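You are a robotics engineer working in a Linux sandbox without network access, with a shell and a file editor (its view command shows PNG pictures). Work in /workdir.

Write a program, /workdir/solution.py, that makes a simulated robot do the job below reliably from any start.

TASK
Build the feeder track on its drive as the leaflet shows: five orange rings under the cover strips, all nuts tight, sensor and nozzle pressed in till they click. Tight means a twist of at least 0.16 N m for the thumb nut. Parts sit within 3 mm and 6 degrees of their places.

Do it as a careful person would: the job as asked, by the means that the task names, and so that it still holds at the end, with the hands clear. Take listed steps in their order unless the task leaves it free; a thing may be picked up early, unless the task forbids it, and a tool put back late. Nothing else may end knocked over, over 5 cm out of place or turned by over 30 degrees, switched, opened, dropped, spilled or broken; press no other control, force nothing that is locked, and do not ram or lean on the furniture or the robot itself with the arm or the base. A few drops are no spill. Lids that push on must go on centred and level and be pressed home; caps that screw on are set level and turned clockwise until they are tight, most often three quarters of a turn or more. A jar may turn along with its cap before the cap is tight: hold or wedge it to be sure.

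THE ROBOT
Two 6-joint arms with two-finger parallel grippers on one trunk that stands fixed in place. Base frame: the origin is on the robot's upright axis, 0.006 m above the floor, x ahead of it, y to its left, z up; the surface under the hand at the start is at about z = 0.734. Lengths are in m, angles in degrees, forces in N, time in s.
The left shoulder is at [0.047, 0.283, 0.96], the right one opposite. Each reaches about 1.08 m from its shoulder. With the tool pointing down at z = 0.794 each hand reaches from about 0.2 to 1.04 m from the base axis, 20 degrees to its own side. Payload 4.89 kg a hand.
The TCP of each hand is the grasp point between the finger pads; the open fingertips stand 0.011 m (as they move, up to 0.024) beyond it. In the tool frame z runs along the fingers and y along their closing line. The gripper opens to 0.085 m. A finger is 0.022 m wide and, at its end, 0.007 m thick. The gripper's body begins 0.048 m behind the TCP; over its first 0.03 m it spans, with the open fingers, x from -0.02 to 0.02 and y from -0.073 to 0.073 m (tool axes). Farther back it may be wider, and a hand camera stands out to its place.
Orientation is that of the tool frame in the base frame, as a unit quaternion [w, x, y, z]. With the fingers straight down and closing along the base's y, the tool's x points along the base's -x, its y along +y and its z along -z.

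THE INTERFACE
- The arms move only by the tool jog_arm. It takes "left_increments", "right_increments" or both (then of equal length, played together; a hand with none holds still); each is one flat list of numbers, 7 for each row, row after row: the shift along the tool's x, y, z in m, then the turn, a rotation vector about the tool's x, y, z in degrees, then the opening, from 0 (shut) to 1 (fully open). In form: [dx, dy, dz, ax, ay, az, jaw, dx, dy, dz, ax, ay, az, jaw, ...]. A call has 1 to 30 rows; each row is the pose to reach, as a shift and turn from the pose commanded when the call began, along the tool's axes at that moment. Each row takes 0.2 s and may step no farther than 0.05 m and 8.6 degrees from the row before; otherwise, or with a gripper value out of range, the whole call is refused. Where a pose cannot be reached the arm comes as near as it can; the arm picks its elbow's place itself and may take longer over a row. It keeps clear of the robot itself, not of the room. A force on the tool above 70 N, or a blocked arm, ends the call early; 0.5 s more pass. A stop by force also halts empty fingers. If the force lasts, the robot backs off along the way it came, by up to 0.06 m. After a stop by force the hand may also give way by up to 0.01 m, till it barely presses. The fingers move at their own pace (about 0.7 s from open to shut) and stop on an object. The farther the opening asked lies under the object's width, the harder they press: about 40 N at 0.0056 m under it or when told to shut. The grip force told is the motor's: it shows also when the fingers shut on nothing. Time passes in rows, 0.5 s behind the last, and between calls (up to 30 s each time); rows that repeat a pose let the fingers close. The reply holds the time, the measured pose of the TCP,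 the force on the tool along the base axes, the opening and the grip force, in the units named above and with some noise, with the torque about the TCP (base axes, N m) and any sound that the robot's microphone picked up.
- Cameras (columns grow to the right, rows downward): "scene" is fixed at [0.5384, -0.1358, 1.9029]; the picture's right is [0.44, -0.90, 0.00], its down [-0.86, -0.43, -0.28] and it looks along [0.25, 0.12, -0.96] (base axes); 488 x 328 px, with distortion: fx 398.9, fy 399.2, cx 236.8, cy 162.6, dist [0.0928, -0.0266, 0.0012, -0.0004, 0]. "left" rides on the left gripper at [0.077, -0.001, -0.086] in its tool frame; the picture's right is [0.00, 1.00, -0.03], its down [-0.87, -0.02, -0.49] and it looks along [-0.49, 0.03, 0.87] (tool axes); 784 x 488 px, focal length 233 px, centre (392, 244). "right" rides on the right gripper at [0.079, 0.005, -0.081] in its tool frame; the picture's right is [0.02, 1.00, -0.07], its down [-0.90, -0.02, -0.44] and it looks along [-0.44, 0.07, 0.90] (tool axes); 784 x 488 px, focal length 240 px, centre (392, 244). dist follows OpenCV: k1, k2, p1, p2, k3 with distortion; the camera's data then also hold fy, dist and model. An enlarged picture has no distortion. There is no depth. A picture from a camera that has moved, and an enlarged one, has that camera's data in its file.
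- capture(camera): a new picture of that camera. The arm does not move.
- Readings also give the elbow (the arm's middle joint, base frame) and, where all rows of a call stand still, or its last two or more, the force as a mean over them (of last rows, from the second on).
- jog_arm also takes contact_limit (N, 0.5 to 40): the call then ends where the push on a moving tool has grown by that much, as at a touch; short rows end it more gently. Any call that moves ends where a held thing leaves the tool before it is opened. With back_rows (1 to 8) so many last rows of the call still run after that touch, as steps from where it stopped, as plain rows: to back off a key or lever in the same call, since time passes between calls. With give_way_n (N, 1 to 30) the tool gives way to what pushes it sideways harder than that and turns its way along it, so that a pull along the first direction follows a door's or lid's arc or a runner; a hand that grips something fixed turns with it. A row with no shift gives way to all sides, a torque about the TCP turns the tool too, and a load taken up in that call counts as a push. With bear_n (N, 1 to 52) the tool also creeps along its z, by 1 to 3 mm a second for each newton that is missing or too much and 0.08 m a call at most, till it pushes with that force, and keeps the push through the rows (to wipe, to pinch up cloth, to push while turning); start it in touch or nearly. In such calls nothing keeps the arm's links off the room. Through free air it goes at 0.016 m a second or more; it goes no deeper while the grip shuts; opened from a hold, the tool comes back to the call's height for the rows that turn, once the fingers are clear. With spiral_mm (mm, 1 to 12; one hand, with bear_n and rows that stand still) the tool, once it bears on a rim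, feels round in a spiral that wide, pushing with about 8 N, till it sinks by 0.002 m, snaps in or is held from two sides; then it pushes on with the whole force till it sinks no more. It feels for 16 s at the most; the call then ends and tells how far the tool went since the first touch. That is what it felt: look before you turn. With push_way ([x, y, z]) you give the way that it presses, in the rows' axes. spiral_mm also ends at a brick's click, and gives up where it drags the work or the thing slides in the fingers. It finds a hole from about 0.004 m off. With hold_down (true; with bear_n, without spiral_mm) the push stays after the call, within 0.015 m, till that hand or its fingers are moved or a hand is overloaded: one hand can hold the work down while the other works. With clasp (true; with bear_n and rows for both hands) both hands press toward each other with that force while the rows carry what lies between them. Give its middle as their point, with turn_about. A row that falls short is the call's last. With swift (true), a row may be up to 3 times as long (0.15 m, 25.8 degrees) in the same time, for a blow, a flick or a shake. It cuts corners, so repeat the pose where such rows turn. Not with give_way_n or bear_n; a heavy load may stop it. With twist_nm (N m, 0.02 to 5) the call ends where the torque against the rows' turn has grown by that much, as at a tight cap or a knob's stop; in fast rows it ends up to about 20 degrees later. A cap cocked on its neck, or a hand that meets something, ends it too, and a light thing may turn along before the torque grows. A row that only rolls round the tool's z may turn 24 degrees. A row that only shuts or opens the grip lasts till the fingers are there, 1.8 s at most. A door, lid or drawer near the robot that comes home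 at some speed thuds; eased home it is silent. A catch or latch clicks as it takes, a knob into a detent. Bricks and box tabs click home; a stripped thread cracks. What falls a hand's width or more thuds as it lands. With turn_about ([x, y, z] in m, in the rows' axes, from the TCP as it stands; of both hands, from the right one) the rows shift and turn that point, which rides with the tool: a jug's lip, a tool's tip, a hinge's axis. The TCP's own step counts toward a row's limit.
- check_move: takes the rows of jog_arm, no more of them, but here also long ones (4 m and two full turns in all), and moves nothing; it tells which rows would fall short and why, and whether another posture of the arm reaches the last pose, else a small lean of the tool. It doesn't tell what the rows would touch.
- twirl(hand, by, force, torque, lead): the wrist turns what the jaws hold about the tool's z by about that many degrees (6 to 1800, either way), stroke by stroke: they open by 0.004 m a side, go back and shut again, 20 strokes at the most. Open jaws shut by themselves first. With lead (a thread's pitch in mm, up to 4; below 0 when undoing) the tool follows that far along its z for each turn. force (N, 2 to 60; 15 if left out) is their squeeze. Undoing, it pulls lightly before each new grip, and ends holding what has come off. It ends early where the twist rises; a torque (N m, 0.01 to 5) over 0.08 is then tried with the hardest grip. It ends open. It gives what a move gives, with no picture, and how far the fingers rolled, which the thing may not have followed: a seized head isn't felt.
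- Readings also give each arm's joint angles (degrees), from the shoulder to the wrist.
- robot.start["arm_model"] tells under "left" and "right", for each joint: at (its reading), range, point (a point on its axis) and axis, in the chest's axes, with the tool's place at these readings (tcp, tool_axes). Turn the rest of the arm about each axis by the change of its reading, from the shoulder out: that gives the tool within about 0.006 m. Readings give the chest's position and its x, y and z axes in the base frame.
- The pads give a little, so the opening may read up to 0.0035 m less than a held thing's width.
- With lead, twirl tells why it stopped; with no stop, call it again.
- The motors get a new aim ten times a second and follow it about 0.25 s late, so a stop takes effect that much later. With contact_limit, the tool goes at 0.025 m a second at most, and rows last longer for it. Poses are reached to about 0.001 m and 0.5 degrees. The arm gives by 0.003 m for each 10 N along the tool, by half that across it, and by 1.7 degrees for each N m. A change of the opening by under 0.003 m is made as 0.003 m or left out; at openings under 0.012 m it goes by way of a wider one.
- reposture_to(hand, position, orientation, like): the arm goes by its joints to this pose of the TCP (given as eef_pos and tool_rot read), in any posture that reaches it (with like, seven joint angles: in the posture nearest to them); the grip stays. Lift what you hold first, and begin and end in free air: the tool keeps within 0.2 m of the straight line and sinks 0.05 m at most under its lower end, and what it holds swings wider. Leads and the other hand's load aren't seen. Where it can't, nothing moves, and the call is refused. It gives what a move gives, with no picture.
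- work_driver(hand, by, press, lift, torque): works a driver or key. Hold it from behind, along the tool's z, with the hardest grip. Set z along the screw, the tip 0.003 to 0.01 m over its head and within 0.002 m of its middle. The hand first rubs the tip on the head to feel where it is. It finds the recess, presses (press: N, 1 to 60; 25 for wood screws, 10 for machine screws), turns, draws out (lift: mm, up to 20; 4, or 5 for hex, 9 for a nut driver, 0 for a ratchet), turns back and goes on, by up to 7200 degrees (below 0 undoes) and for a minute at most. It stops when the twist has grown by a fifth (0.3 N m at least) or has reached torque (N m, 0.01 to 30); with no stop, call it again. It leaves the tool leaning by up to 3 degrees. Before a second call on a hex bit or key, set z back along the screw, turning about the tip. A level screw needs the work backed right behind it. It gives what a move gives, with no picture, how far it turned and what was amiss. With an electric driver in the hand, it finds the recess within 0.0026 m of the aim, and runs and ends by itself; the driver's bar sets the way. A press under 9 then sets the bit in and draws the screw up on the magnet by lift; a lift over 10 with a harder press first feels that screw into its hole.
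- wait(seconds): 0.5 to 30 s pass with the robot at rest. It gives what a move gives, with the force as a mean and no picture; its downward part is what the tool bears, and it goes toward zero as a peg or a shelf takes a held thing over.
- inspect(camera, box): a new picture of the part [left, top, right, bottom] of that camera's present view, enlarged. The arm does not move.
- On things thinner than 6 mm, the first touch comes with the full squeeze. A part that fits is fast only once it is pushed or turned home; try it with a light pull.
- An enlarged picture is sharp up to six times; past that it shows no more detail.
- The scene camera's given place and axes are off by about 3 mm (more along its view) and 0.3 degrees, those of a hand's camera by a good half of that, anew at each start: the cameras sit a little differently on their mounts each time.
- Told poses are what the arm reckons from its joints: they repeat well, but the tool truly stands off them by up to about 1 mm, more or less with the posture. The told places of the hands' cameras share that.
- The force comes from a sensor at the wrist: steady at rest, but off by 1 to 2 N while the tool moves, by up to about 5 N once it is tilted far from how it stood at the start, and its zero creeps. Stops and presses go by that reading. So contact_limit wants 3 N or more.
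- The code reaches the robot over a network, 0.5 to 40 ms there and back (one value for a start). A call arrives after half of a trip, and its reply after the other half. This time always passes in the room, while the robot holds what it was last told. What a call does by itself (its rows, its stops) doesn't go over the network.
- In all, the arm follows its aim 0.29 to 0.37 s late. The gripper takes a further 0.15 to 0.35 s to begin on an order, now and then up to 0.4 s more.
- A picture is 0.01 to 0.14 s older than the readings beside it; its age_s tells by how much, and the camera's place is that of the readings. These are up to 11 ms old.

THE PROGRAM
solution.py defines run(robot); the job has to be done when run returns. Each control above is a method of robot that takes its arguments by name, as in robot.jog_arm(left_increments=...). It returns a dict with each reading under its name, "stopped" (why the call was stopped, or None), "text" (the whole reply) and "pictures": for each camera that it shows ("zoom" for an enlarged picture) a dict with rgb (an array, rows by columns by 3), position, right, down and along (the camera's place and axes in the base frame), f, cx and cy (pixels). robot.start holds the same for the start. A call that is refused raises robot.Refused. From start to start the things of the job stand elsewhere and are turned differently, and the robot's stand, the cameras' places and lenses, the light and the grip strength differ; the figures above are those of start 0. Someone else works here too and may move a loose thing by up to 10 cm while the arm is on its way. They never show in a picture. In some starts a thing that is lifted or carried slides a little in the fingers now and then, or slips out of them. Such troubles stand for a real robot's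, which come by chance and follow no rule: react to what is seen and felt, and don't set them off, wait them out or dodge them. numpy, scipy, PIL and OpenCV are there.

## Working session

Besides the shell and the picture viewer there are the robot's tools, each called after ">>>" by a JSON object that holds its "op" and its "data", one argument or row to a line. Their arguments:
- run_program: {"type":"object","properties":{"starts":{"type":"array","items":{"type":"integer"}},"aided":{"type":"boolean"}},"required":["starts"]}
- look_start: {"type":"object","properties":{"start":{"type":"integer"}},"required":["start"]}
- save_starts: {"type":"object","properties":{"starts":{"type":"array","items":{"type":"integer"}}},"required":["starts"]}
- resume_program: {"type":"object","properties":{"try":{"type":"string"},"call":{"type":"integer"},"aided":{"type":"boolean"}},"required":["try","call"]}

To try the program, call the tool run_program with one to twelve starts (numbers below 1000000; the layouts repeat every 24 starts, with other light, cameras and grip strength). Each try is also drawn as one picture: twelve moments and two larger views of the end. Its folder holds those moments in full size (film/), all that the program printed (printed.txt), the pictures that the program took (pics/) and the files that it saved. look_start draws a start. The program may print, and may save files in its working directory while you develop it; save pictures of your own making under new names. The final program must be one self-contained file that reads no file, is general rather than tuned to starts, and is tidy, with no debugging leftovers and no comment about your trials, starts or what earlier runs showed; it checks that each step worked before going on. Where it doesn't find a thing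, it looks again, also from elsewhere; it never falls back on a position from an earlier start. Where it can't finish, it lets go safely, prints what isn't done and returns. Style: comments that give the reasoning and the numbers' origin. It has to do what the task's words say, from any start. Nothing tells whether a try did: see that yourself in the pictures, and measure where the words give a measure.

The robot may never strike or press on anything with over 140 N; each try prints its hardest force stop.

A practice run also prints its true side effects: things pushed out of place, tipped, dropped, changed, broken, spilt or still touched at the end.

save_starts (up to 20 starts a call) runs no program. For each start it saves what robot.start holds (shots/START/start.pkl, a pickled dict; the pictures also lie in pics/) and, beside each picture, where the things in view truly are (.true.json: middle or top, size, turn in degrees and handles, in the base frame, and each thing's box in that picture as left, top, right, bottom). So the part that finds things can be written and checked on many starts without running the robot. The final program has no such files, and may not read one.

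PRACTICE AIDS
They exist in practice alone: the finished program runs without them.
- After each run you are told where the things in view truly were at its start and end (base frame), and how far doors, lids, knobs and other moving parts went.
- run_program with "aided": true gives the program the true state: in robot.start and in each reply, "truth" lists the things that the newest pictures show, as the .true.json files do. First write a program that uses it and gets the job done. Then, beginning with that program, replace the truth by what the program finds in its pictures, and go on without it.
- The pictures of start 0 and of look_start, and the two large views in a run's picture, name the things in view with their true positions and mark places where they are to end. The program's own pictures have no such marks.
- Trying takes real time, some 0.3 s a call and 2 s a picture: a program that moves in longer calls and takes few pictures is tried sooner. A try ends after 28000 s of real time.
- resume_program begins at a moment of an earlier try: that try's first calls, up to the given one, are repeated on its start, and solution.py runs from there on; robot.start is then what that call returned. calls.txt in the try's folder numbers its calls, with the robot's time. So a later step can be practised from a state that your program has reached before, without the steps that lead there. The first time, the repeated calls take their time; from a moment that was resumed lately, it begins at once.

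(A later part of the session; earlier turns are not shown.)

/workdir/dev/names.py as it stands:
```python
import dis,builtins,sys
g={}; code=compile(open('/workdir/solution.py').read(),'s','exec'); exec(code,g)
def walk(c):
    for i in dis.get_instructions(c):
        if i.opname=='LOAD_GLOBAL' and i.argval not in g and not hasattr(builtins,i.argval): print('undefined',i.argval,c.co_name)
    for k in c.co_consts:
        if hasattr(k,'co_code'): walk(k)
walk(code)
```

```bash
cd /workdir && ls && wc -l src/* && cat build.sh && ls dev runs
```

```text
build.sh
data
dev
pics
runs
shots
solution.py
src
start0
    98 src/10_geometry.py
   113 src/20_shapes.py
    94 src/25_parts.py
   287 src/30_vision.py
    50 src/35_relief.py
   264 src/40_arm.py
   282 src/50_survey.py
   237 src/60_scene.py
   198 src/70_grips.py
   219 src/80_handler.py
   304 src/85_builder.py
  2146 total
#!/bin/bash
# ./build.sh [extra dev file] : development build;  ./build.sh final : tidy build
cd /workdir
if [ "$1" = final ]; then cat src/*.py | grep -v '#DEV' > solution.py; else cat src/*.py dev/devhooks.py "$@" > solution.py; fi
python3 -c "exec(compile(open('solution.py').read(),'solution.py','exec'))" && wc -l solution.py
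python3 dev/names.py
dev:
base0.py
det.py
devhooks.py
dims.py
ed.py
fingers.py
guard.py
hand0.py
lg
lib.py
mk.sh
mont.py
mounts.py
names.py
plans.py
t_dead.py
t_leaf.py
t_nut.py
t_peck.py
t_res.py
t_run.py
t_survey.py
why.py

runs:
002_start0
003_start0
005_start0
006_start0
007_start0
007_start1
007_start10
007_start11
007_start2
007_start3
007_start4
007_start5
007_start6
007_start7
007_start8
007_start9
008_start24
008_start25
008_start26
008_start27
008_start28
008_start29
008_start30
008_start31
008_start32
008_start33
008_start34
008_start35
009_start3
009_start8
010_start1
011_start1
012_start1
013_start1
014_start1
015_start1
016_start1
017_start1
018_start1
019_start1
020_start1
021_start3
021_start8
```

```bash
cd /workdir && cat src/70_grips.py
```

```text
# ----------------------------------------------------------------------------------------------
# Choosing a grip that works both where a part lies and where it has to go
# ----------------------------------------------------------------------------------------------

# A pinch, in the part's frame and in mm: the closing line, the way the fingers point, the width,
# the spots that may come between the pads, how far the tips may pass them (best first), and the
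# steepest slant of the fingers with which the part can still be built in.
Pinch = collections.namedtuple("Pinch", "across toward width spots depths slant")
BLOCK_PINCHES = [Pinch(X, -Z, 19.8, [(0, 0, 22)], (9, 6, 3), 55), Pinch(Y, -Z, 31.7, [(0, 0, 24)], (5, 3), 55)]
PINCHES = {
    "bed": [Pinch(Y, -Z, 59, [(x, 0, 4) for x in (0, -9, 9, -18, 18)], (9, 6, 3), 35)],
    "rail": [Pinch(Y, -Z, 12.8, [(x, 0, 5.5) for x in (0, -12, 12, -24, 24)], (4.2, 3, 1.5), 25)]
    + [Pinch(Z, side * Y, 9, [(x, 0, 0) for x in (0, -24, 24)], (5, 2), -1) for side in (-1, 1)],
    "strip": [Pinch(Y, -Z, 2.8, [(0, 7, 11)], (6.5, 4), 30),
              Pinch(Z, -Y, 3, [(-28, 6, 1.5), (28, 6, 1.5)], (4, 2.5), -1),
              Pinch(Z, Y, 3, [(0, -3, 1.5)], (5, 3), -1)],
    "stop": BLOCK_PINCHES,
    "air": BLOCK_PINCHES,
    "ring": [Pinch(X, -Z, 31.9, [(0, 0, 3.5)], (1.5, 0.5), 12)],
    "nut": [Pinch(X, -Z, 21.6, [(0, 0, 12)], (6, 4, 2), 50)],
    "nozzle": [Pinch(X, -Z, 13.8, [(0, 0, z) for z in (30, 33)], (7, 5, 3, 1), 55)],
    "sensor": [Pinch(X, -Z, 13.8, [(0, 0, z) for z in (29, 32, 35)], (7, 5, 3, 1), 55)],
}
SLANTS = [0, 3, 6, 9, 12, 16, *range(20, 181, 5)]

# Let go at one of these tilts, a part falls upright: its centroid is then inside its lowest edge.
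TOPPLES = {"ring": (60, 70), "strip": (-60, 60, 67), "rail": (-45, 45)}

# The tool's pose in the part's frame, and whether the part can be built in when held so.
Hold = collections.namedtuple("Hold", "cost width tool builds")
# The tool's pose for taking the part, and the pose that the part is to be brought into.
Plan = collections.namedtuple("Plan", "cost hand hold take goal")


def bites(shape, tool, width):
    """Whether the hand would meet the part anywhere but with its pads."""
    points = apply(tool, np.vstack(hand_skin(round(width / MM) + 1)))
    points = points[((points > shape.low) & (points < shape.high)).all(1)]
    return any((solid.depth(points) < 0).any() for solid in shape.solids)


@functools.lru_cache(None)
def holds(kind, scale):
    found, k, shape = [], scale * MM, kit_shape(kind, scale)
    for number, pinch in enumerate(PINCHES[kind]):
        slants = sorted({side * slant for slant in SLANTS for side in (-1, 1) if slant <= 40 or not shape.is_long})
        for side, slant in itertools.product((-1, 1), slants):
            y = side * pinch.across
            R = turn(y, slant) @ pose(np.c_[np.cross(y, pinch.toward), y, pinch.toward])
            asides = (0, -4, 4, -7, 7) if slant % 90 and not shape.is_long else (0,)
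            for spot, depth, aside in itertools.product(pinch.spots, pinch.depths, asides):
                cost = (2 * number + 0.2 * np.linalg.norm(np.subtract(spot, pinch.spots[0]))
                        + 3 * pinch.depths.index(depth) + 0.6 * abs(aside))
                tool = shift(k * np.array(spot)) @ R @ shift(aside * MM, 0, k * depth - fingertip(k * pinch.width))
                if not bites(shape, tool, k * pinch.width):
                    found.append(Hold(cost, k * pinch.width, tool, abs(slant) <= pinch.slant))
    return found


def twins(kind, T):
    """The poses in which a part looks just as it does in this one."""
    return [T @ turn(Z, degrees) for degrees in range(0, 360, KINDS[kind].period or 10)]


def backed(T, distance):
    """A tool pose drawn back as steeply as the gap between its fingers allows."""
    return shift(distance * unit(Z - T[2, 1] * T[:3, 1])) @ T


class Room:
    """Tells whether the hand fits in somewhere."""

    def __init__(self, scene, without=None):
        self.fine, self.coarse = scene.relief(1 * MM, without), scene.relief(7 * MM, without)
        self.table, self.failures = scene.table, scene.failures

    def fits(self, hand, T, *openings):
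        skins = [hand_skin(round(opening / MM)) for opening in openings]
        return (hand.reaches(T)
                and all(self.fine.headroom(apply(T, fingers)) > 0.6 * MM for fingers, _ in skins)
                and self.coarse.headroom(apply(T, skins[-1][1])) > 5 * MM
                and self.coarse.headroom(arm_skin(hand.side, T)) > 10 * MM)

    def grips(self, hand, T, width):
        return self.fits(hand, T, width, open_for(width))

    def costs(self, hand, tools, widths):
        """For tool poses (holds by poses): how awkward each is, infinite where it plainly fails."""
        posture = Posture(hand.side, tools)
        tilt = np.degrees(np.arccos(np.clip(-tools[..., 2, 2], -1, 1)))
        costs = (0.2 * tilt + (tilt / 12) ** 2 + np.maximum(abs(posture.roll) - 120, 0) / 25
                 + 100 * np.maximum(posture.stretch - 0.78, 0)
                 + 250 * np.maximum(self.table + 0.17 - ARM_BASE[2] - posture.wrist[..., 2], 0))
        costs[~posture.feasible() | (tilt > 70)] = np.inf
        at = np.nonzero(np.isfinite(costs))
        tools, widths = tools[at], widths[at[0]]

        def heights(relief, points):
            points = points @ np.swapaxes(tools[:, :3, :3], 1, 2) + tools[:, None, :3, 3]
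            return (points[..., 2] - relief.under(points)).min(1, initial=1)

        corners = np.array([(x, y, 1) for x in (-1, 1) for y in (-1, 1)])
        tips = corners * np.c_[0 * widths + 0.011, widths / 2 + FINGER_GAP + 0.007, fingertip(widths)][:, None]
        camera = corners * [0.034, 0.028, -0.068] + [0.082, 0, 0]
        costs[at] += np.where((heights(self.fine, tips) < 0.6 * MM) | (heights(self.coarse, camera) < 5 * MM),
                              np.inf, 2 * (heights(self.coarse, tips) < 0))
        for T in self.failures:
            is_near = np.linalg.norm(tools[:, :3, 3] - T[:3, 3], axis=1) < 0.02
            costs[at] += 4 * (is_near & ((tools[:, :3, :3] * T[:3, :3]).sum((1, 2)) > 2.9))
        return costs


class Planner:
    """Finds the grip for a part: straight to its seat, or to a stopover for a better grip."""

    STOPOVER = 25       # what setting a part down and taking it again costs

    def __init__(self, scene, part, start):
        self.scene, self.part, self.room = scene, part, Room(scene, part)
        self.holds = holds(part.kind, part.scale)
        self.own, self.widths, self.tools, self.builds = map(np.array, zip(*self.holds))
        is_round = not KINDS[part.kind].period
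        if is_round and abs(start[2, 2]) < 0.95:    # lying: its x is made level, for the pads to close along
            start = start @ turn(Z, heading(start[2, :2]) + 90)
        straight = [T for T in twins(part.kind, start) if not is_round or abs(T[2, 0]) < 0.6]
        # At a price, the shutting fingers may turn a part a little, or roll a long one.
        nudges = [(0, np.eye(4))]
        if not is_round or abs(start[2, 2]) < 0.95:
            nudges += [(30, turn(Z, degrees)) for degrees in (-7, 7) if part.kind != "bed"]
        if part.shape.is_long:
            nudges += [(3 * abs(degrees), turn(start[:3, 0], degrees)) for degrees in (-4, 4, -8, 8, -13, 13)
                       if abs(degrees) < 5 or part.kind != "bed"]
        middle = apply(start, part.shape.middle)
        self.starts = [about(middle, nudge) @ T for _, nudge in nudges for T in straight]
        self.taking = self.costs(self.starts) + np.repeat([price for price, _ in nudges], len(straight))

    def costs(self, poses):
        """Hands by holds by the part's poses."""
        return np.array([np.hstack([self.room.costs(hand, (T @ self.tools)[:, None], self.widths)
                                    for T in poses]) for hand in self.scene.hands])

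    def best(self, starts, taking, goals, giving, surcharges=0):
        """The cheapest pair of ends that stands the close check, and the goal's number.

        Ends that fail the check are struck out."""
        totals = self.own + taking.min(2) + (giving + surcharges).min(2)
        while np.isfinite(totals.min()):
            h, n = at = np.unravel_index(totals.argmin(), totals.shape)
            hand, hold = self.scene.hands[h], self.holds[n]
            start, goal = taking[at].argmin(), (giving[at] + surcharges).argmin()
            if not self.room.grips(hand, starts[start] @ hold.tool, hold.width):
                taking[h, n, start] = np.inf
            elif not self.room.grips(hand, goals[goal] @ hold.tool, hold.width):
                giving[h, n, goal] = np.inf
            else:
                return Plan(totals[at], hand, hold, starts[start] @ hold.tool, goals[goal]), goal
            totals[at] = hold.cost + taking[at].min() + (giving[at] + surcharges).min()
        return None, None

    def aside(self, kept_free):
        """A plan, or None, that only takes the part out of the way."""
        stops = [T for T, topples in zip(*self.scene.stopovers(self.part, kept_free))
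                 if topples or angle(T[2, :3], self.part.T[2, :3]) < 20 or T[2, 2] > 0.99]
        return self.best(self.starts, self.taking, stops, self.costs(stops))[0] if stops else None

    def plan(self, seat, lift, stopovers_made):
        """A plan, or None, and whether it leads to the seat, which is entered from so far above."""
        if np.isinf(self.taking).all():
            return None, False
        seats, toll = twins(self.part.kind, seat), self.STOPOVER * (1 + stopovers_made)
        seating = self.costs(seats) + 0.3 * self.costs([raised(T, lift) for T in seats])
        seating[:, ~self.builds] = np.inf
        if self.part.kind == "ring":    # the fingers have to stand over the rails
            seating[:, :, [abs(T[:3, 0] @ seat[:3, 1]) < 0.99 for T in seats]] = np.inf
        direct, _ = self.best(self.starts, self.taking, seats, seating)
        if direct and direct.cost < toll + 10:
            return direct, True

        # From the seat backward: what it costs to go on from each stopover, by up to two more.
        stops, topples = self.scene.stopovers(self.part)
        if not stops:
            return direct, True
        stopping, checked = self.costs(stops), set()
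        while True:
            onward = np.where(topples, 10, np.inf)
            for _ in range(3):
                ending = np.minimum(seating.min(2), (stopping + onward).min(2) + toll)
                onward = np.where(topples, 10, (stopping + (self.own + ending)[..., None]).min((0, 1)))
            detour, n = self.best(self.starts, self.taking, stops, stopping, onward + toll)
            if not detour or direct and direct.cost <= detour.cost:
                return direct, True
            if n in checked:
                return detour, False
            # The close check of the way on from there may strike out what made this stopover cheap.
            self.best(stops[n:n + 1], stopping[..., n:n + 1], seats, seating)
            checked.add(n)
```

```bash
cd /workdir && cat src/60_scene.py
```

```text
# ----------------------------------------------------------------------------------------------
# The scene: what lies where, and moving and looking among it
# ----------------------------------------------------------------------------------------------

class Scene:
    def __init__(self, robot):
        self.robot = robot
        self.hands = [Hand(robot, "left"), Hand(robot, "right")]
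        self.busy = set(self.hands)     # the hands that are not parked
        self.table = 0.75               # a safe guess, for the first moves only
        self.drive = self.leaflet = self.table_edge = None
        self.loose = []                 # parts, racks and holder, in the base frame
        self.built = []                 # parts on the drive, in the drive's frame
        self.cluttered = None           # a chart, and where on it the table is not bare
        self.failures = []              # tool poses at which something went wrong
        self.phantoms = []              # finds that a closer look did not bear out

    @property
    def scale(self):
        return self.drive.scale

    def assembly(self):
        body = Thing("drive body", self.scale, self.drive.T)
        return [self.drive, body] + [part.at(self.drive.T @ part.T) for part in self.built]

    def things(self):
        return (self.assembly() if self.drive else []) + self.loose

    def relief(self, margin, without=None):
        things = [thing for thing in self.things() + [self.leaflet] if thing and thing is not without]
        return Relief(self.table, things, margin)

    # ------------------------------------------------------------------------------ moving

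    def travel(self, hand, goal, stride=0.04):
        """Moves through free air, no higher than need be: a part that slips then falls less far."""
        for other in self.busy - {hand}:
            self.park(other)
        self.busy = {hand}
        self.fly(hand, goal, stride)

    def fly(self, hand, goal, stride=0.04):
        def hump(needs):
            needs = ndimage.maximum_filter1d(np.maximum(needs, 0), 3)
            return np.minimum(np.maximum.accumulate(needs), np.maximum.accumulate(needs[::-1])[::-1])

        hand.take_bearings()
        # A part that nobody has seen yet, or that has been moved, may stand 30 mm high.
        relief, path = Relief(self.table + 0.02, self.things(), 0.015), hand.sweep(hand.aim, goal)
        for _ in range(2):
            if self.leaflet:
                backs = hump([0.012 - self.leaflet_gap(hand.skin(T)) for T in path])
                path = [shift(-back * self.leaflet.T[:3, 1]) @ T for back, T in zip(backs, path)]
            lifts = hump([0.018 - relief.headroom(hand.skin(T)) for T in path])
            path = [hand.within_reach(raised(T, lift)) for lift, T in zip(lifts, path)]
        # Straight up and straight down at the ends, as far as the arm's reach allows.
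        up, down = ([hand.within_reach(raised(end, share * (top[2, 3] - end[2, 3]))) for share in (0.3, 0.7)]
                    for end, top in ((hand.aim, path[0]), (goal, path[-1])))
        if not hand.move(*up, *path, *down[::-1], goal, stride=stride) or apart(hand.pose, goal)[0] > 0.01:
            raise Trouble(f"the {hand.side} arm stopped on its way: {hand.reply['stopped']}")

    def leaflet_gap(self, points):
        x, y, z = apply(inverse(self.leaflet.T), points).T
        return np.where((abs(x) < 0.25) & (z < 0.32), z / np.tan(np.radians(62)) - y, 1).min()

    def park(self, hand):
        """Before its own shoulder a hand is out of the other's way and clear of the table."""
        self.fly(hand, shift(0.45, 0.5 if hand.side == "left" else -0.5, self.table + 0.3) @ POINTING_DOWN)
        self.busy.discard(hand)

    def hand_near(self, point):
        return self.hands[int(point[1] < 0)]

    def hand_for(self, point):
        """The hand that is at work, if the point is well within its sight, or else the nearer one."""
        for hand in self.busy:
            if Posture(hand.side, shift(point) @ POINTING_DOWN).stretch < LONGEST_STRETCH + 0.05:
                return hand
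        return self.hand_near(point)

    # ------------------------------------------------------------------------------ looking

    def viewpoint(self, hand, point, distance, sight):
        """A tool pose from which the camera sees the point along about that line of sight."""
        outward, yaw, options = hand.outward(point), yaw_of(hand.aim), []
        for lean, turned in itertools.product(range(-10, 41, 10), range(-180, 180, 15)):
            R = attitude(leaning(outward, lean), yaw + turned)
            for slant, farther in itertools.product(range(-20, 46, 5), (1, 1.25, 1.6)):
                ray = unit(unit(sight) + np.tan(np.radians(slant)) * outward)
                x, y, z = ray @ R[:3, :3]
                ahead, aside = np.degrees(np.arctan2([-x, y], z))
                if -2 < ahead < 32 and abs(aside) < 35:     # where no finger is in the picture
                    cost = (abs(slant) + 30 * farther + 0.08 * abs(turned) + 0.2 * abs(lean)
                            + 0.2 * abs(ahead - 12) + 0.05 * abs(aside))
                    eye = point - farther * distance * ray
                    options.append((cost, pose(R[:3, :3], eye - R[:3, :3] @ hand.mount[:3, 3])))
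        poses = np.array([T for _, T in sorted(options, key=lambda option: option[0])])
        relief = self.relief(0.015)
        walls = Relief(self.table, self.assembly() if self.drive else [], 0.004)
        for T in poses[Posture(hand.side, poses).feasible(0.002)]:
            ray = np.linspace(point, apply(T, hand.mount[:3, 3]), 30)
            in_sight = walls.headroom(ray) > 0 or walls.headroom(ray[:1]) <= 0
            if in_sight and relief.headroom(hand.skin(T)) > 0.018:
                return T
        raise Trouble(f"the {hand.side} camera cannot get a view of {np.round(point, 2)}")

    def look(self, hand, point, distance, sight=-Z):
        self.travel(hand, self.viewpoint(hand, np.asarray(point), distance, sight))

    def overview(self, points):
        """Wide pictures from 0.35 m over the points, one arm's first."""
        views = []
        for point in sorted(points, key=lambda point: self.hand_near(point) not in self.busy):
            hand = self.hand_near(point)
            beyond = Posture(hand.side, shift(point) @ POINTING_DOWN).stretch - LONGEST_STRETCH
            point = point - max(beyond - 0.17, 0) * hand.outward(point)
            self.look(hand, point, 0.35)
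            if hand.grey is None:
                hand.mount = true_mount(hand.finger_pictures(), hand.told_mount)
            views.append(hand.view(point, 0.21))
            if hand.grey is None:
                hand.grey = np.median(views[-1].rgb[::4, ::4], axis=(0, 1))
        return views

    def find_the_drive(self):
        views = []
        for x, ys in ((0.83, (0.26, 0.08)), (0.7, (0.15, 0.45)), (0.95, (0.45, 0.15))):
            views += self.overview([(x, side * y, self.table) for y in ys for side in (1, -1)])
            score, drive = find_drive(views)
            log("drive", round(score, 2), drive.scale, drive.T[:3, 3])  #DEV
            if score > 0.62:
                self.drive, self.table = drive, drive.corners[:, 2].min()
                return views
        raise Trouble("the drive is nowhere to be seen")

    def table_points(self, rows, columns):
        """Points on the table in the drive's axes, in a snaking order."""
        return [apply(self.drive.T, [x, y, self.table - self.drive.T[2, 3]])
                for n, y in enumerate(rows) for x in columns[::-1 if n % 2 else 1]]

    def survey(self):
        for hand in self.hands:
            self.park(hand)
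        views = self.find_the_drive()
        views += self.overview(self.table_points((0.21, 0, -0.21), np.linspace(-0.44, 0.44, 5)))
        chart, yaw = Chart(views), heading(self.drive.T[:3, 0])
        edges = chart.edges(self.table)
        along, across, _ = np.moveaxis(apply(inverse(self.drive.T), chart.points(self.table)), -1, 0)

        bare = (abs(along) < 0.45) & (abs(across) < 0.2) & (cv2.blur(abs(edges), (31, 31)) < 0.05)
        for hand in self.hands:
            pixels = [(view, view.project(chart.points(self.table)[bare][::7])) for view in views if view.hand is hand]
            hand.grey = np.median(np.vstack([view.rgb[tuple(np.int32(at[view.shows(at)]).T[::-1])]
                                             for view, at in pixels]), axis=0)

        turns = yaw + np.arange(-25, 25, 0.5)
        foot = chart.border(edges, chart.shade(self.table, "pale") * (across > 0.1) * (abs(along) < 0.6), 0.452, turns)
        self.leaflet = Thing("leaflet", 1, raised(foot, self.table))
        in_front = (across < -0.12) & (abs(along) < 0.6)
        self.table_edge = chart.border(edges * in_front, np.full(edges.shape, 0.5, np.float32), 0.8, turns)
        points = chart.points(self.table)
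        on_table = (abs(along) < 0.5) & (abs(across) < 0.33) & (apply(inverse(self.table_edge), points)[..., 1] > 0.02)
        self.cluttered = chart, ~on_table | (cv2.blur(abs(chart.edges(self.table + 0.01)), (9, 9)) > 0.06)
        for kind in KINDS:
            self.loose += [thing for score, thing in self.search(kind, KINDS[kind].count, chart) if score > 0.7]
        dev_survey(self, chart)  #DEV

    def search(self, kind, count, chart):
        """Matches of a kind on the table and its racks, apart from the things already known."""
        points = chart.points(self.table)
        x, y, _ = np.moveaxis(apply(inverse(self.leaflet.T), points), -1, 0)
        allowed = ((y < 0) | (abs(x) > 0.24)) & (apply(inverse(self.table_edge), points)[..., 1] > -0.06)
        allowed &= abs(apply(inverse(self.drive.T), points)[..., 0]) < 0.64
        # Parts lie on the table, on a rack's board (6 mm) or on its battens (14 mm).
        floors = self.table + np.array([0] if kind in ("big rack", "ring rack", "holder") else [0.002, 0.012])
        return find_things(kind, count, self.scale, chart, floors, allowed, self.things(), self.phantoms)

    def search_track(self, kind, chart):
        """Matches of a kind that has fallen onto the drive or onto what is built there."""
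        x, y, _ = np.moveaxis(apply(inverse(self.drive.T), chart.points(self.table)), -1, 0)
        allowed, top = (abs(x) < 0.13) & (abs(y) < 0.045), self.drive.T[2, 3]
        return [match for floors in ([0.003, 0.013], [0.022, 0.032]) for match in
                find_things(kind, 1, self.scale, chart, top + np.array(floors), allowed, self.things(), self.phantoms)]

    def look_for(self, kind, point):
        """Finds a part that has been moved or dropped: round where it was last, then everywhere."""
        point = np.array([*point[:2], self.table])
        around = [point + apply(turn(Z, degrees), 0.09 * X) for degrees in (45, 135, 225, 315)]
        views, matches = [], []
        for points in (around, self.table_points((-0.25, -0.08, 0.12), np.linspace(-0.53, 0.53, 6))):
            views += self.overview(points)
            chart = Chart(views)
            matches += self.search(kind, 1, chart)
            if all(score < 0.92 for score, _ in matches):
                matches += self.search_track(kind, chart)
            dev_chart(self, chart, [thing for _, thing in matches])  #DEV
            if any(score > 0.75 for score, _ in matches):
                break
        # A part that leans on something matches only half as well; the closer look will tell.
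        score, part = max(matches, key=lambda match: match[0], default=(0, None))
        if score > 0.4:
            log("look_for", kind, score, part.middle, "from", point, dev_err(part))  #DEV
            part.is_fresh = True
            self.loose.append(part)

    def stopovers(self, part, kept_free=()):
        """Poses on bare table in which a part may be let go, and whether it topples from each."""
        chart, cluttered = self.cluttered
        points = chart.points(self.table)
        others = [thing for thing in (*self.things(), self.leaflet, *kept_free) if thing is not part]
        taken = cluttered | (Relief(self.table, others, 0.01).under(points) > self.table + MM)
        free = ndimage.distance_transform_edt(~taken) * chart.cell
        turns = [(lie, False) for lie in KINDS[part.kind].lies] + [((X, tilt), True) for tilt in TOPPLES.get(part.kind, ())]
        lying = [(resting(part.kind, part.scale, turn(Z, yaw) @ turn(*lie), (0, 0, height * MM)), topples)
                 for lie, topples in turns for yaw in range(0, 360, 15) 
                 for height in ((1, 5, 9) if topples else (0, 6) if part.kind == "bed" else (0,))]
        # Roomy spots near the part and well within an arm's reach come first.
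        merit = (np.minimum(free, part.shape.size[0] / 2 + 0.03) - 0.05 * np.linalg.norm(points - part.middle, axis=-1)
                 - 0.3 * np.maximum(np.linalg.norm(abs(points[..., :2]) - abs(ARM_BASE[:2]), axis=-1) - 0.82, 0))
        found = []
        for _ in range(5):
            spot = points[np.unravel_index(merit.argmax(), merit.shape)]
            merit[np.linalg.norm(points - spot, axis=-1) < 0.12] = -1
            for thing, topples in lying:
                cells = (apply(thing.T, thing.shape.skin)[:, :2] + spot[:2] - chart.low) / chart.cell
                if ndimage.map_coordinates(free, cells.T[::-1], order=0).min() > 0.012:
                    found.append((shift(spot) @ thing.T, topples))
        # Long parts may also go across the big rack's battens.
        relief = Relief(self.table, [thing for thing in others if thing.kind != "big rack"], 0.015)
        for rack in [t for t in self.loose if t.kind == "big rack" and part.shape.is_long]:
            for x, yaw in itertools.product(np.arange(-0.09, 0.1, 0.015), (75, 90, 105, 255, 270, 285)):
                T = rack.T @ shift(x, 0, rack.shape.high[2]) @ turn(Z, yaw)
                if relief.under(apply(T, part.shape.skin)).max() < self.table + MM:
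                    found.append((T, False))
        return [T for T, _ in found], [topples for _, topples in found]
```

```bash
cd /workdir && cat src/80_handler.py
```

```text
# ----------------------------------------------------------------------------------------------
# Handling parts: looking at them closely, taking them, setting them down
# ----------------------------------------------------------------------------------------------

CLOSE_REACHES = (2, 1.5, 1, 0.7, 0.5, 0.4)
# In a close picture most of a part's edges show; at its empty place hardly any do.
CERTAIN, PRESENT = 0.7, 0.5


def levelled(thing):
    """The pose, or that of a way to lie on level ground if it is within 1.3 mm of it across the thing."""
    up = thing.T[2, :3]
    for lie in KINDS[thing.kind].lies:
        ideals = np.array([T[2, :3] for T in twins(thing.kind, turn(*lie))])
        ideal = ideals[(ideals @ up).argmax()]
        if not KINDS[thing.kind].period:
            ideal = np.r_[unit(up[:2]) * np.linalg.norm(ideal[:2]), ideal[2]]
        if np.ptp(thing.shape.corners @ (ideal - up)) < 1.3 * MM:
            return about(thing.middle, swing(thing.T[:3, :3] @ ideal, Z)) @ thing.T
    return thing.T


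class Handler(Scene):
    def neighbours(self, thing):
        """The other things that are near enough to hide some of this one."""
        return [other for other in self.things() if other is not thing and "rack" not in other.kind
                and np.linalg.norm(other.middle - thing.middle) < (other.shape.size[0] + thing.shape.size[0]) / 2 + 0.06]

    def examine(self, part):
        """Measures a part from two sides; gives the views. One that has gone is looked for."""
        hand, views, others = self.hand_for(part.middle), [], self.neighbours(part)
        outward = hand.outward(part.middle)
        aside = unit(np.cross(Z, part.T[:3, 0] if part.shape.is_long else outward))
        for side in (-1, 1):
            self.look(hand, part.middle, 0.2 if part.shape.is_long else 0.16, 0.5 * side * aside + 0.25 * outward - Z)
            views.append(hand.view(part.corners, 0.018))
        foot = [*apply(part.T, part.shape.centroid)[:2], part.corners[:, 2].min()]
        headings = heading(part.T[:3, 0]) + np.arange(0, 360, 180 if part.shape.is_long else 15)
        lying = [part, *ways_to_lie(part.kind, self.scale, foot, np.round(headings))]
        matches = []
        for guesses, offsets, tilt in ((lying, grid(5, 5, 9), 2), (lying, grid(18, 18, 12), 2),
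                                       (ways_to_lean(part), grid(6, 6, 9), 10)):
            matches.append(recognise(guesses, views, offsets, others, 0.5, tilt))
            if matches[-1][0] > CERTAIN:
                break
        score, found = max(matches, key=lambda match: match[0])
        log("examine", part.kind, [m[0] for m in matches], np.round((found.middle - part.middle) / MM, 1), "tilt", round(angle(found.T[:3, 2], Z), 1), dev_err(found))  #DEV
        dev_pic("exam", views, [(found.shape, found.T)], part)  #DEV
        was_fresh, part.is_fresh = part.is_fresh, False
        if score < (PRESENT if was_fresh else (PRESENT + CERTAIN) / 2):
            self.loose.remove(part)
            self.phantoms += [part] * was_fresh
            self.look_for(part.kind, part.middle)
            raise Trouble("the part was not where it had been")
        part.T = levelled(found)
        part.T = raised(part.T, max(self.table - part.corners[:, 2].min(), 0))
        return views

    def take(self, part, plan, views):
        hand, in_part, others = plan.hand, inverse(part.T) @ plan.take, self.neighbours(part)
        hand.jaw = open_for(plan.hold.width)
        self.travel(hand, hand.within_reach(backed(plan.take, 0.032)))
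        views = [view for view in views if view.hand is hand] + [hand.view(part.corners, 0.012)]
        part.T = fit(part.shape, part.T, views, CLOSE_REACHES, (2, 2, 0.8, 0.01, 0.01, 3), blockers=others)
        score = edge_score(part.shape, part.T, views[-1:], 0.5, others)
        log("hover", score, dev_err(part))  #DEV
        dev_pic("hover", views[-1:], [(part.shape, part.T)], part)  #DEV
        if score < 0.8 * PRESENT:
            self.failures.append(plan.take)
            raise Trouble("the part has been moved")
        take = part.T @ in_part
        hand.home_in(hand.within_reach(backed(take, 0.022)))
        short = hand.approach(take)
        if short < 2 * MM:
            hand.grip(0)
        log("gripped", short, hand.opening, plan.hold.width, hand.force, mmd(inverse(take) @ hand.pose))  #DEV
        if short >= 2 * MM or abs(hand.opening - plan.hold.width) > 2 * MM:
            self.failures.append(take)
            raise Trouble("the fingers did not get hold of the part")
        # The pads centre the part between them; along their faces it stays where it was.
        hand.load = part.at(shift(apply(inverse(hand.pose), take[:3, 3]) * [1, 0, 1]) @ inverse(plan.hold.tool))
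        hand.origin = hand.carried.T
        self.loose.remove(part)
        hand.move(hand.within_reach(raised(hand.aim, 0.02)), stride=0.01)

    def measure_load(self, hand, refine=False):
        """Finds how the part sits in the fingers; tells whether it has slid or turned in them."""
        load, pads = hand.load, Z * (fingertip(hand.opening) - 6 * MM)
        views = [hand.view(hand.carried.corners, 0.01).from_tool()]
        down = unit(-hand.pose[2, :3] * [1, 0, 1])
        frame = np.c_[np.cross(Y, down), Y, down]
        # One picture tells depth poorly, so each freer reading has to suit it clearly better:
        # as gripped, slid downward, or slid and turned anyhow.
        matches = []
        for handicap, sigmas, slides in (
                (0, (0.5, 0.3, 0.5, 1, 1, 1), [(0, 0, 0)]),
                (0.02, (0.5, 0.3, 4, 1, 1, 1), [(0, z, 0) for z in (0, 3, 6, 9, 12, -3)]),
                (0.06, (3, 0.3, 4, 3, 6, 3), itertools.product((0, -4, 4), (0, 4, 8), (0, -4, 4, -10, 10, -20, 20)))):
            for x, z, degrees in slides:
                guess = shift(frame @ [x * MM, 0, z * MM]) @ about(pads, turn(Y, degrees)) @ load.T
                T = fit(load.shape, guess, views, CLOSE_REACHES, sigmas, frame)
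                matches.append((edge_score(load.shape, T, views, 0.5) - handicap, load.at(T)))
        score, found = max(matches, key=lambda match: match[0])
        log("load" if found is matches[0][1] else "load SLID", score, matches[0][0], np.round(frame.T @ (found.middle - load.middle) * 1000, 2), np.round(rotation_vector(found.T @ inverse(load.T)), 1), dev_err(found.at(hand.pose @ found.T)))  #DEV
        dev_pic("load", views, [(found.shape, found.T)], load)  #DEV
        if score < 0.9 * PRESENT:
            raise Trouble("the part sits askew in the fingers")
        has_slid = found is not matches[0][1]
        if has_slid or refine:
            hand.load = found
        return has_slid

    def put_down(self, hand, goal):
        """Sets the load on the table in this pose, unless something has come to lie there."""
        tool = goal @ inverse(hand.load.T)
        self.travel(hand, hand.within_reach(raised(tool, 0.035)))
        hand.take_bearings()
        short = hand.approach(tool)
        log("put down", short, mmd(goal))  #DEV
        if short > 8 * MM and not any(apart(T, tool)[0] < 0.02 for T in self.failures):
            self.failures += [tool] * 3
            raise Trouble("something lies where the part was to be set down")
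        self.loose.append(hand.let_go())

    def set_aside(self, hand):
        """Sets the load down where that is easiest, however it sits in the fingers."""
        room, part = Room(self), hand.carried
        stops = np.array([T for stop in [hand.origin] + self.stopovers(part)[0] for T in twins(part.kind, stop)])
        for height in (0, 3 * MM, 7 * MM, 15 * MM):     # the tips may stand out beyond the part
            tools = raised(stops, height) @ inverse(hand.load.T)
            costs = room.costs(hand, tools[None], np.array([hand.opening]))[0]
            for n in np.argsort(costs)[:np.isfinite(costs).sum()]:
                if room.grips(hand, tools[n], hand.opening):
                    return self.put_down(hand, raised(stops[n], height))
        return self.put_down(hand, hand.origin)

    def shove_poses(self, part, hand, by):
        """The tool poses between which the shut fingers push a part by so much, or None."""
        room, crowded, way = Room(self, part), Room(self), unit(by)
        skin, centre = apply(part.T, part.shape.skin), apply(part.T, part.shape.centroid)
        if any(room.fine.headroom(skin + share * by) < -4 * MM for share in np.linspace(0.15, 1, 18)):
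            return None
        behind = centre + (((skin - centre) @ way).min() - 4 * MM) * way
        for lean, yaw in itertools.product(range(0, 51, 10), range(0, 360, 90)):
            R = attitude(leaning(hand.outward(centre), lean), heading(way) + yaw)
            tips = apply(R, hand_skin(0)[0])
            tips = tips[tips[:, 2] < tips[:, 2].min() + max(np.ptp(skin[:, 2]) - 2 * MM, MM)]
            front = tips[tips @ way > (tips @ way).max() - 2 * MM].mean(0)
            start = shift(*(behind - front)[:2], 0) @ R
            tips = apply(start, hand_skin(0)[0])
            low = max(skin[:, 2].min() - tips[:, 2].min(), *(-room.fine.headroom(tips + d) for d in (0, by / 2, by)))
            path = [shift(share * (by + 4 * MM * way)) @ raised(start, low + 1.5 * MM) for share in np.linspace(0, 1, 8)]
            if (tips[:, 2].min() + low < centre[2] and crowded.fits(hand, path[0], 0)
                    and all(room.fits(hand, T, 0) for T in path) and hand.reaches(raised(path[0], 0.03))):
                return path[0], path[-1]
        return None

    def shoves(self, part, plan_from):
        """Shoves (cost, hand, shift, tool poses, parts in the way) after which there is a plan."""
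        is_round, hand = not KINDS[part.kind].period, self.hand_near(part.middle)
        stands_round = is_round and abs(part.T[2, 2]) > 0.95
        axis = part.T[:3, 2 if is_round and not stands_round else abs(part.T[2, :3]).argmin()]
        ways = [turn(Z, heading(axis) + degrees)[:3, 0] for degrees in range(0, 360, 45 if stands_round else 90)]
        for distance, way in itertools.product((0.02, 0.05, 0.09), ways):
            by, scene = distance * way, copy.copy(self)
            lane = Relief(self.table, [part.at(shift(share * by) @ part.T) for share in np.linspace(0.2, 1, 9)], 0.013)
            in_way = [other for other in self.loose if other.kind in PINCHES and other is not part
                      and lane.under(apply(other.T, other.shape.skin)).max() > self.table + MM]
            scene.loose = [thing for thing in self.loose if thing not in in_way]
            poses = apply(inverse(self.table_edge), part.middle + by)[1] > 0.03 and scene.shove_poses(part, hand, by)
            plan = poses and plan_from(scene, shift(by) @ part.T)
            if plan:
                lengthwise = part.shape.is_long * abs(by @ axis)     # which may tip it off its rack
                yield plan.cost + 10 * len(in_way) + 50 * distance + 500 * lengthwise, hand, by, poses, in_way

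    def shove(self, part, plan_from):
        """Pushes a part that no grip gets at to where one does, or first takes another out of its way."""
        for _, hand, by, (start, end), in_way in sorted(self.shoves(part, plan_from), key=lambda shove: shove[0]):
            log("shove", part.kind, by, angle(start[:3, 2], -Z), [t.kind for t in in_way])  #DEV
            lane = [part.at(shift(share * by) @ part.T) for share in np.linspace(0, 1.2, 9)]
            if in_way and not all(Planner(self, other, other.T).aside(lane) for other in in_way):
                continue
            for other in in_way:
                views = self.examine(other)
                plan = Planner(self, other, other.T).aside(lane)
                if not plan:
                    raise Trouble("another part is in the way")
                self.take(other, plan, views)
                self.measure_load(plan.hand)
                self.put_down(plan.hand, plan.goal)
            if in_way:
                return
            hand.jaw = 0
            self.travel(hand, hand.within_reach(raised(start, np.ptp(part.corners[:, 2]) + 0.02)))
            hand.take_bearings()
            if hand.approach(start) > 3 * MM:
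                raise Trouble("the fingers do not get behind the part")
            short = hand.approach(raised(end, hand.pose[2, 3] - start[2, 3]), limit=8)
            part.T = shift(by - short * unit(by)) @ part.T
            hand.move(hand.within_reach(shift(-3 * MM * unit(by)) @ hand.aim))
            hand.let_go()
            return
        raise Trouble("no hand can get at the part")

    def recover(self):
        """After trouble: both hands empty and clear, and a dropped part found again."""
        for hand in [hand for hand in self.hands if hand in self.busy]:
            for _ in range(3):
                try:
                    self.set_aside(hand) if hand.load else hand.let_go()
                    break
                except (Trouble, self.robot.Refused) as trouble:
                    print("While letting go:", trouble)
        for hand in self.hands:
            dropped, hand.dropped = hand.dropped, None
            if dropped:
                self.look_for(dropped.kind, dropped.middle)
```

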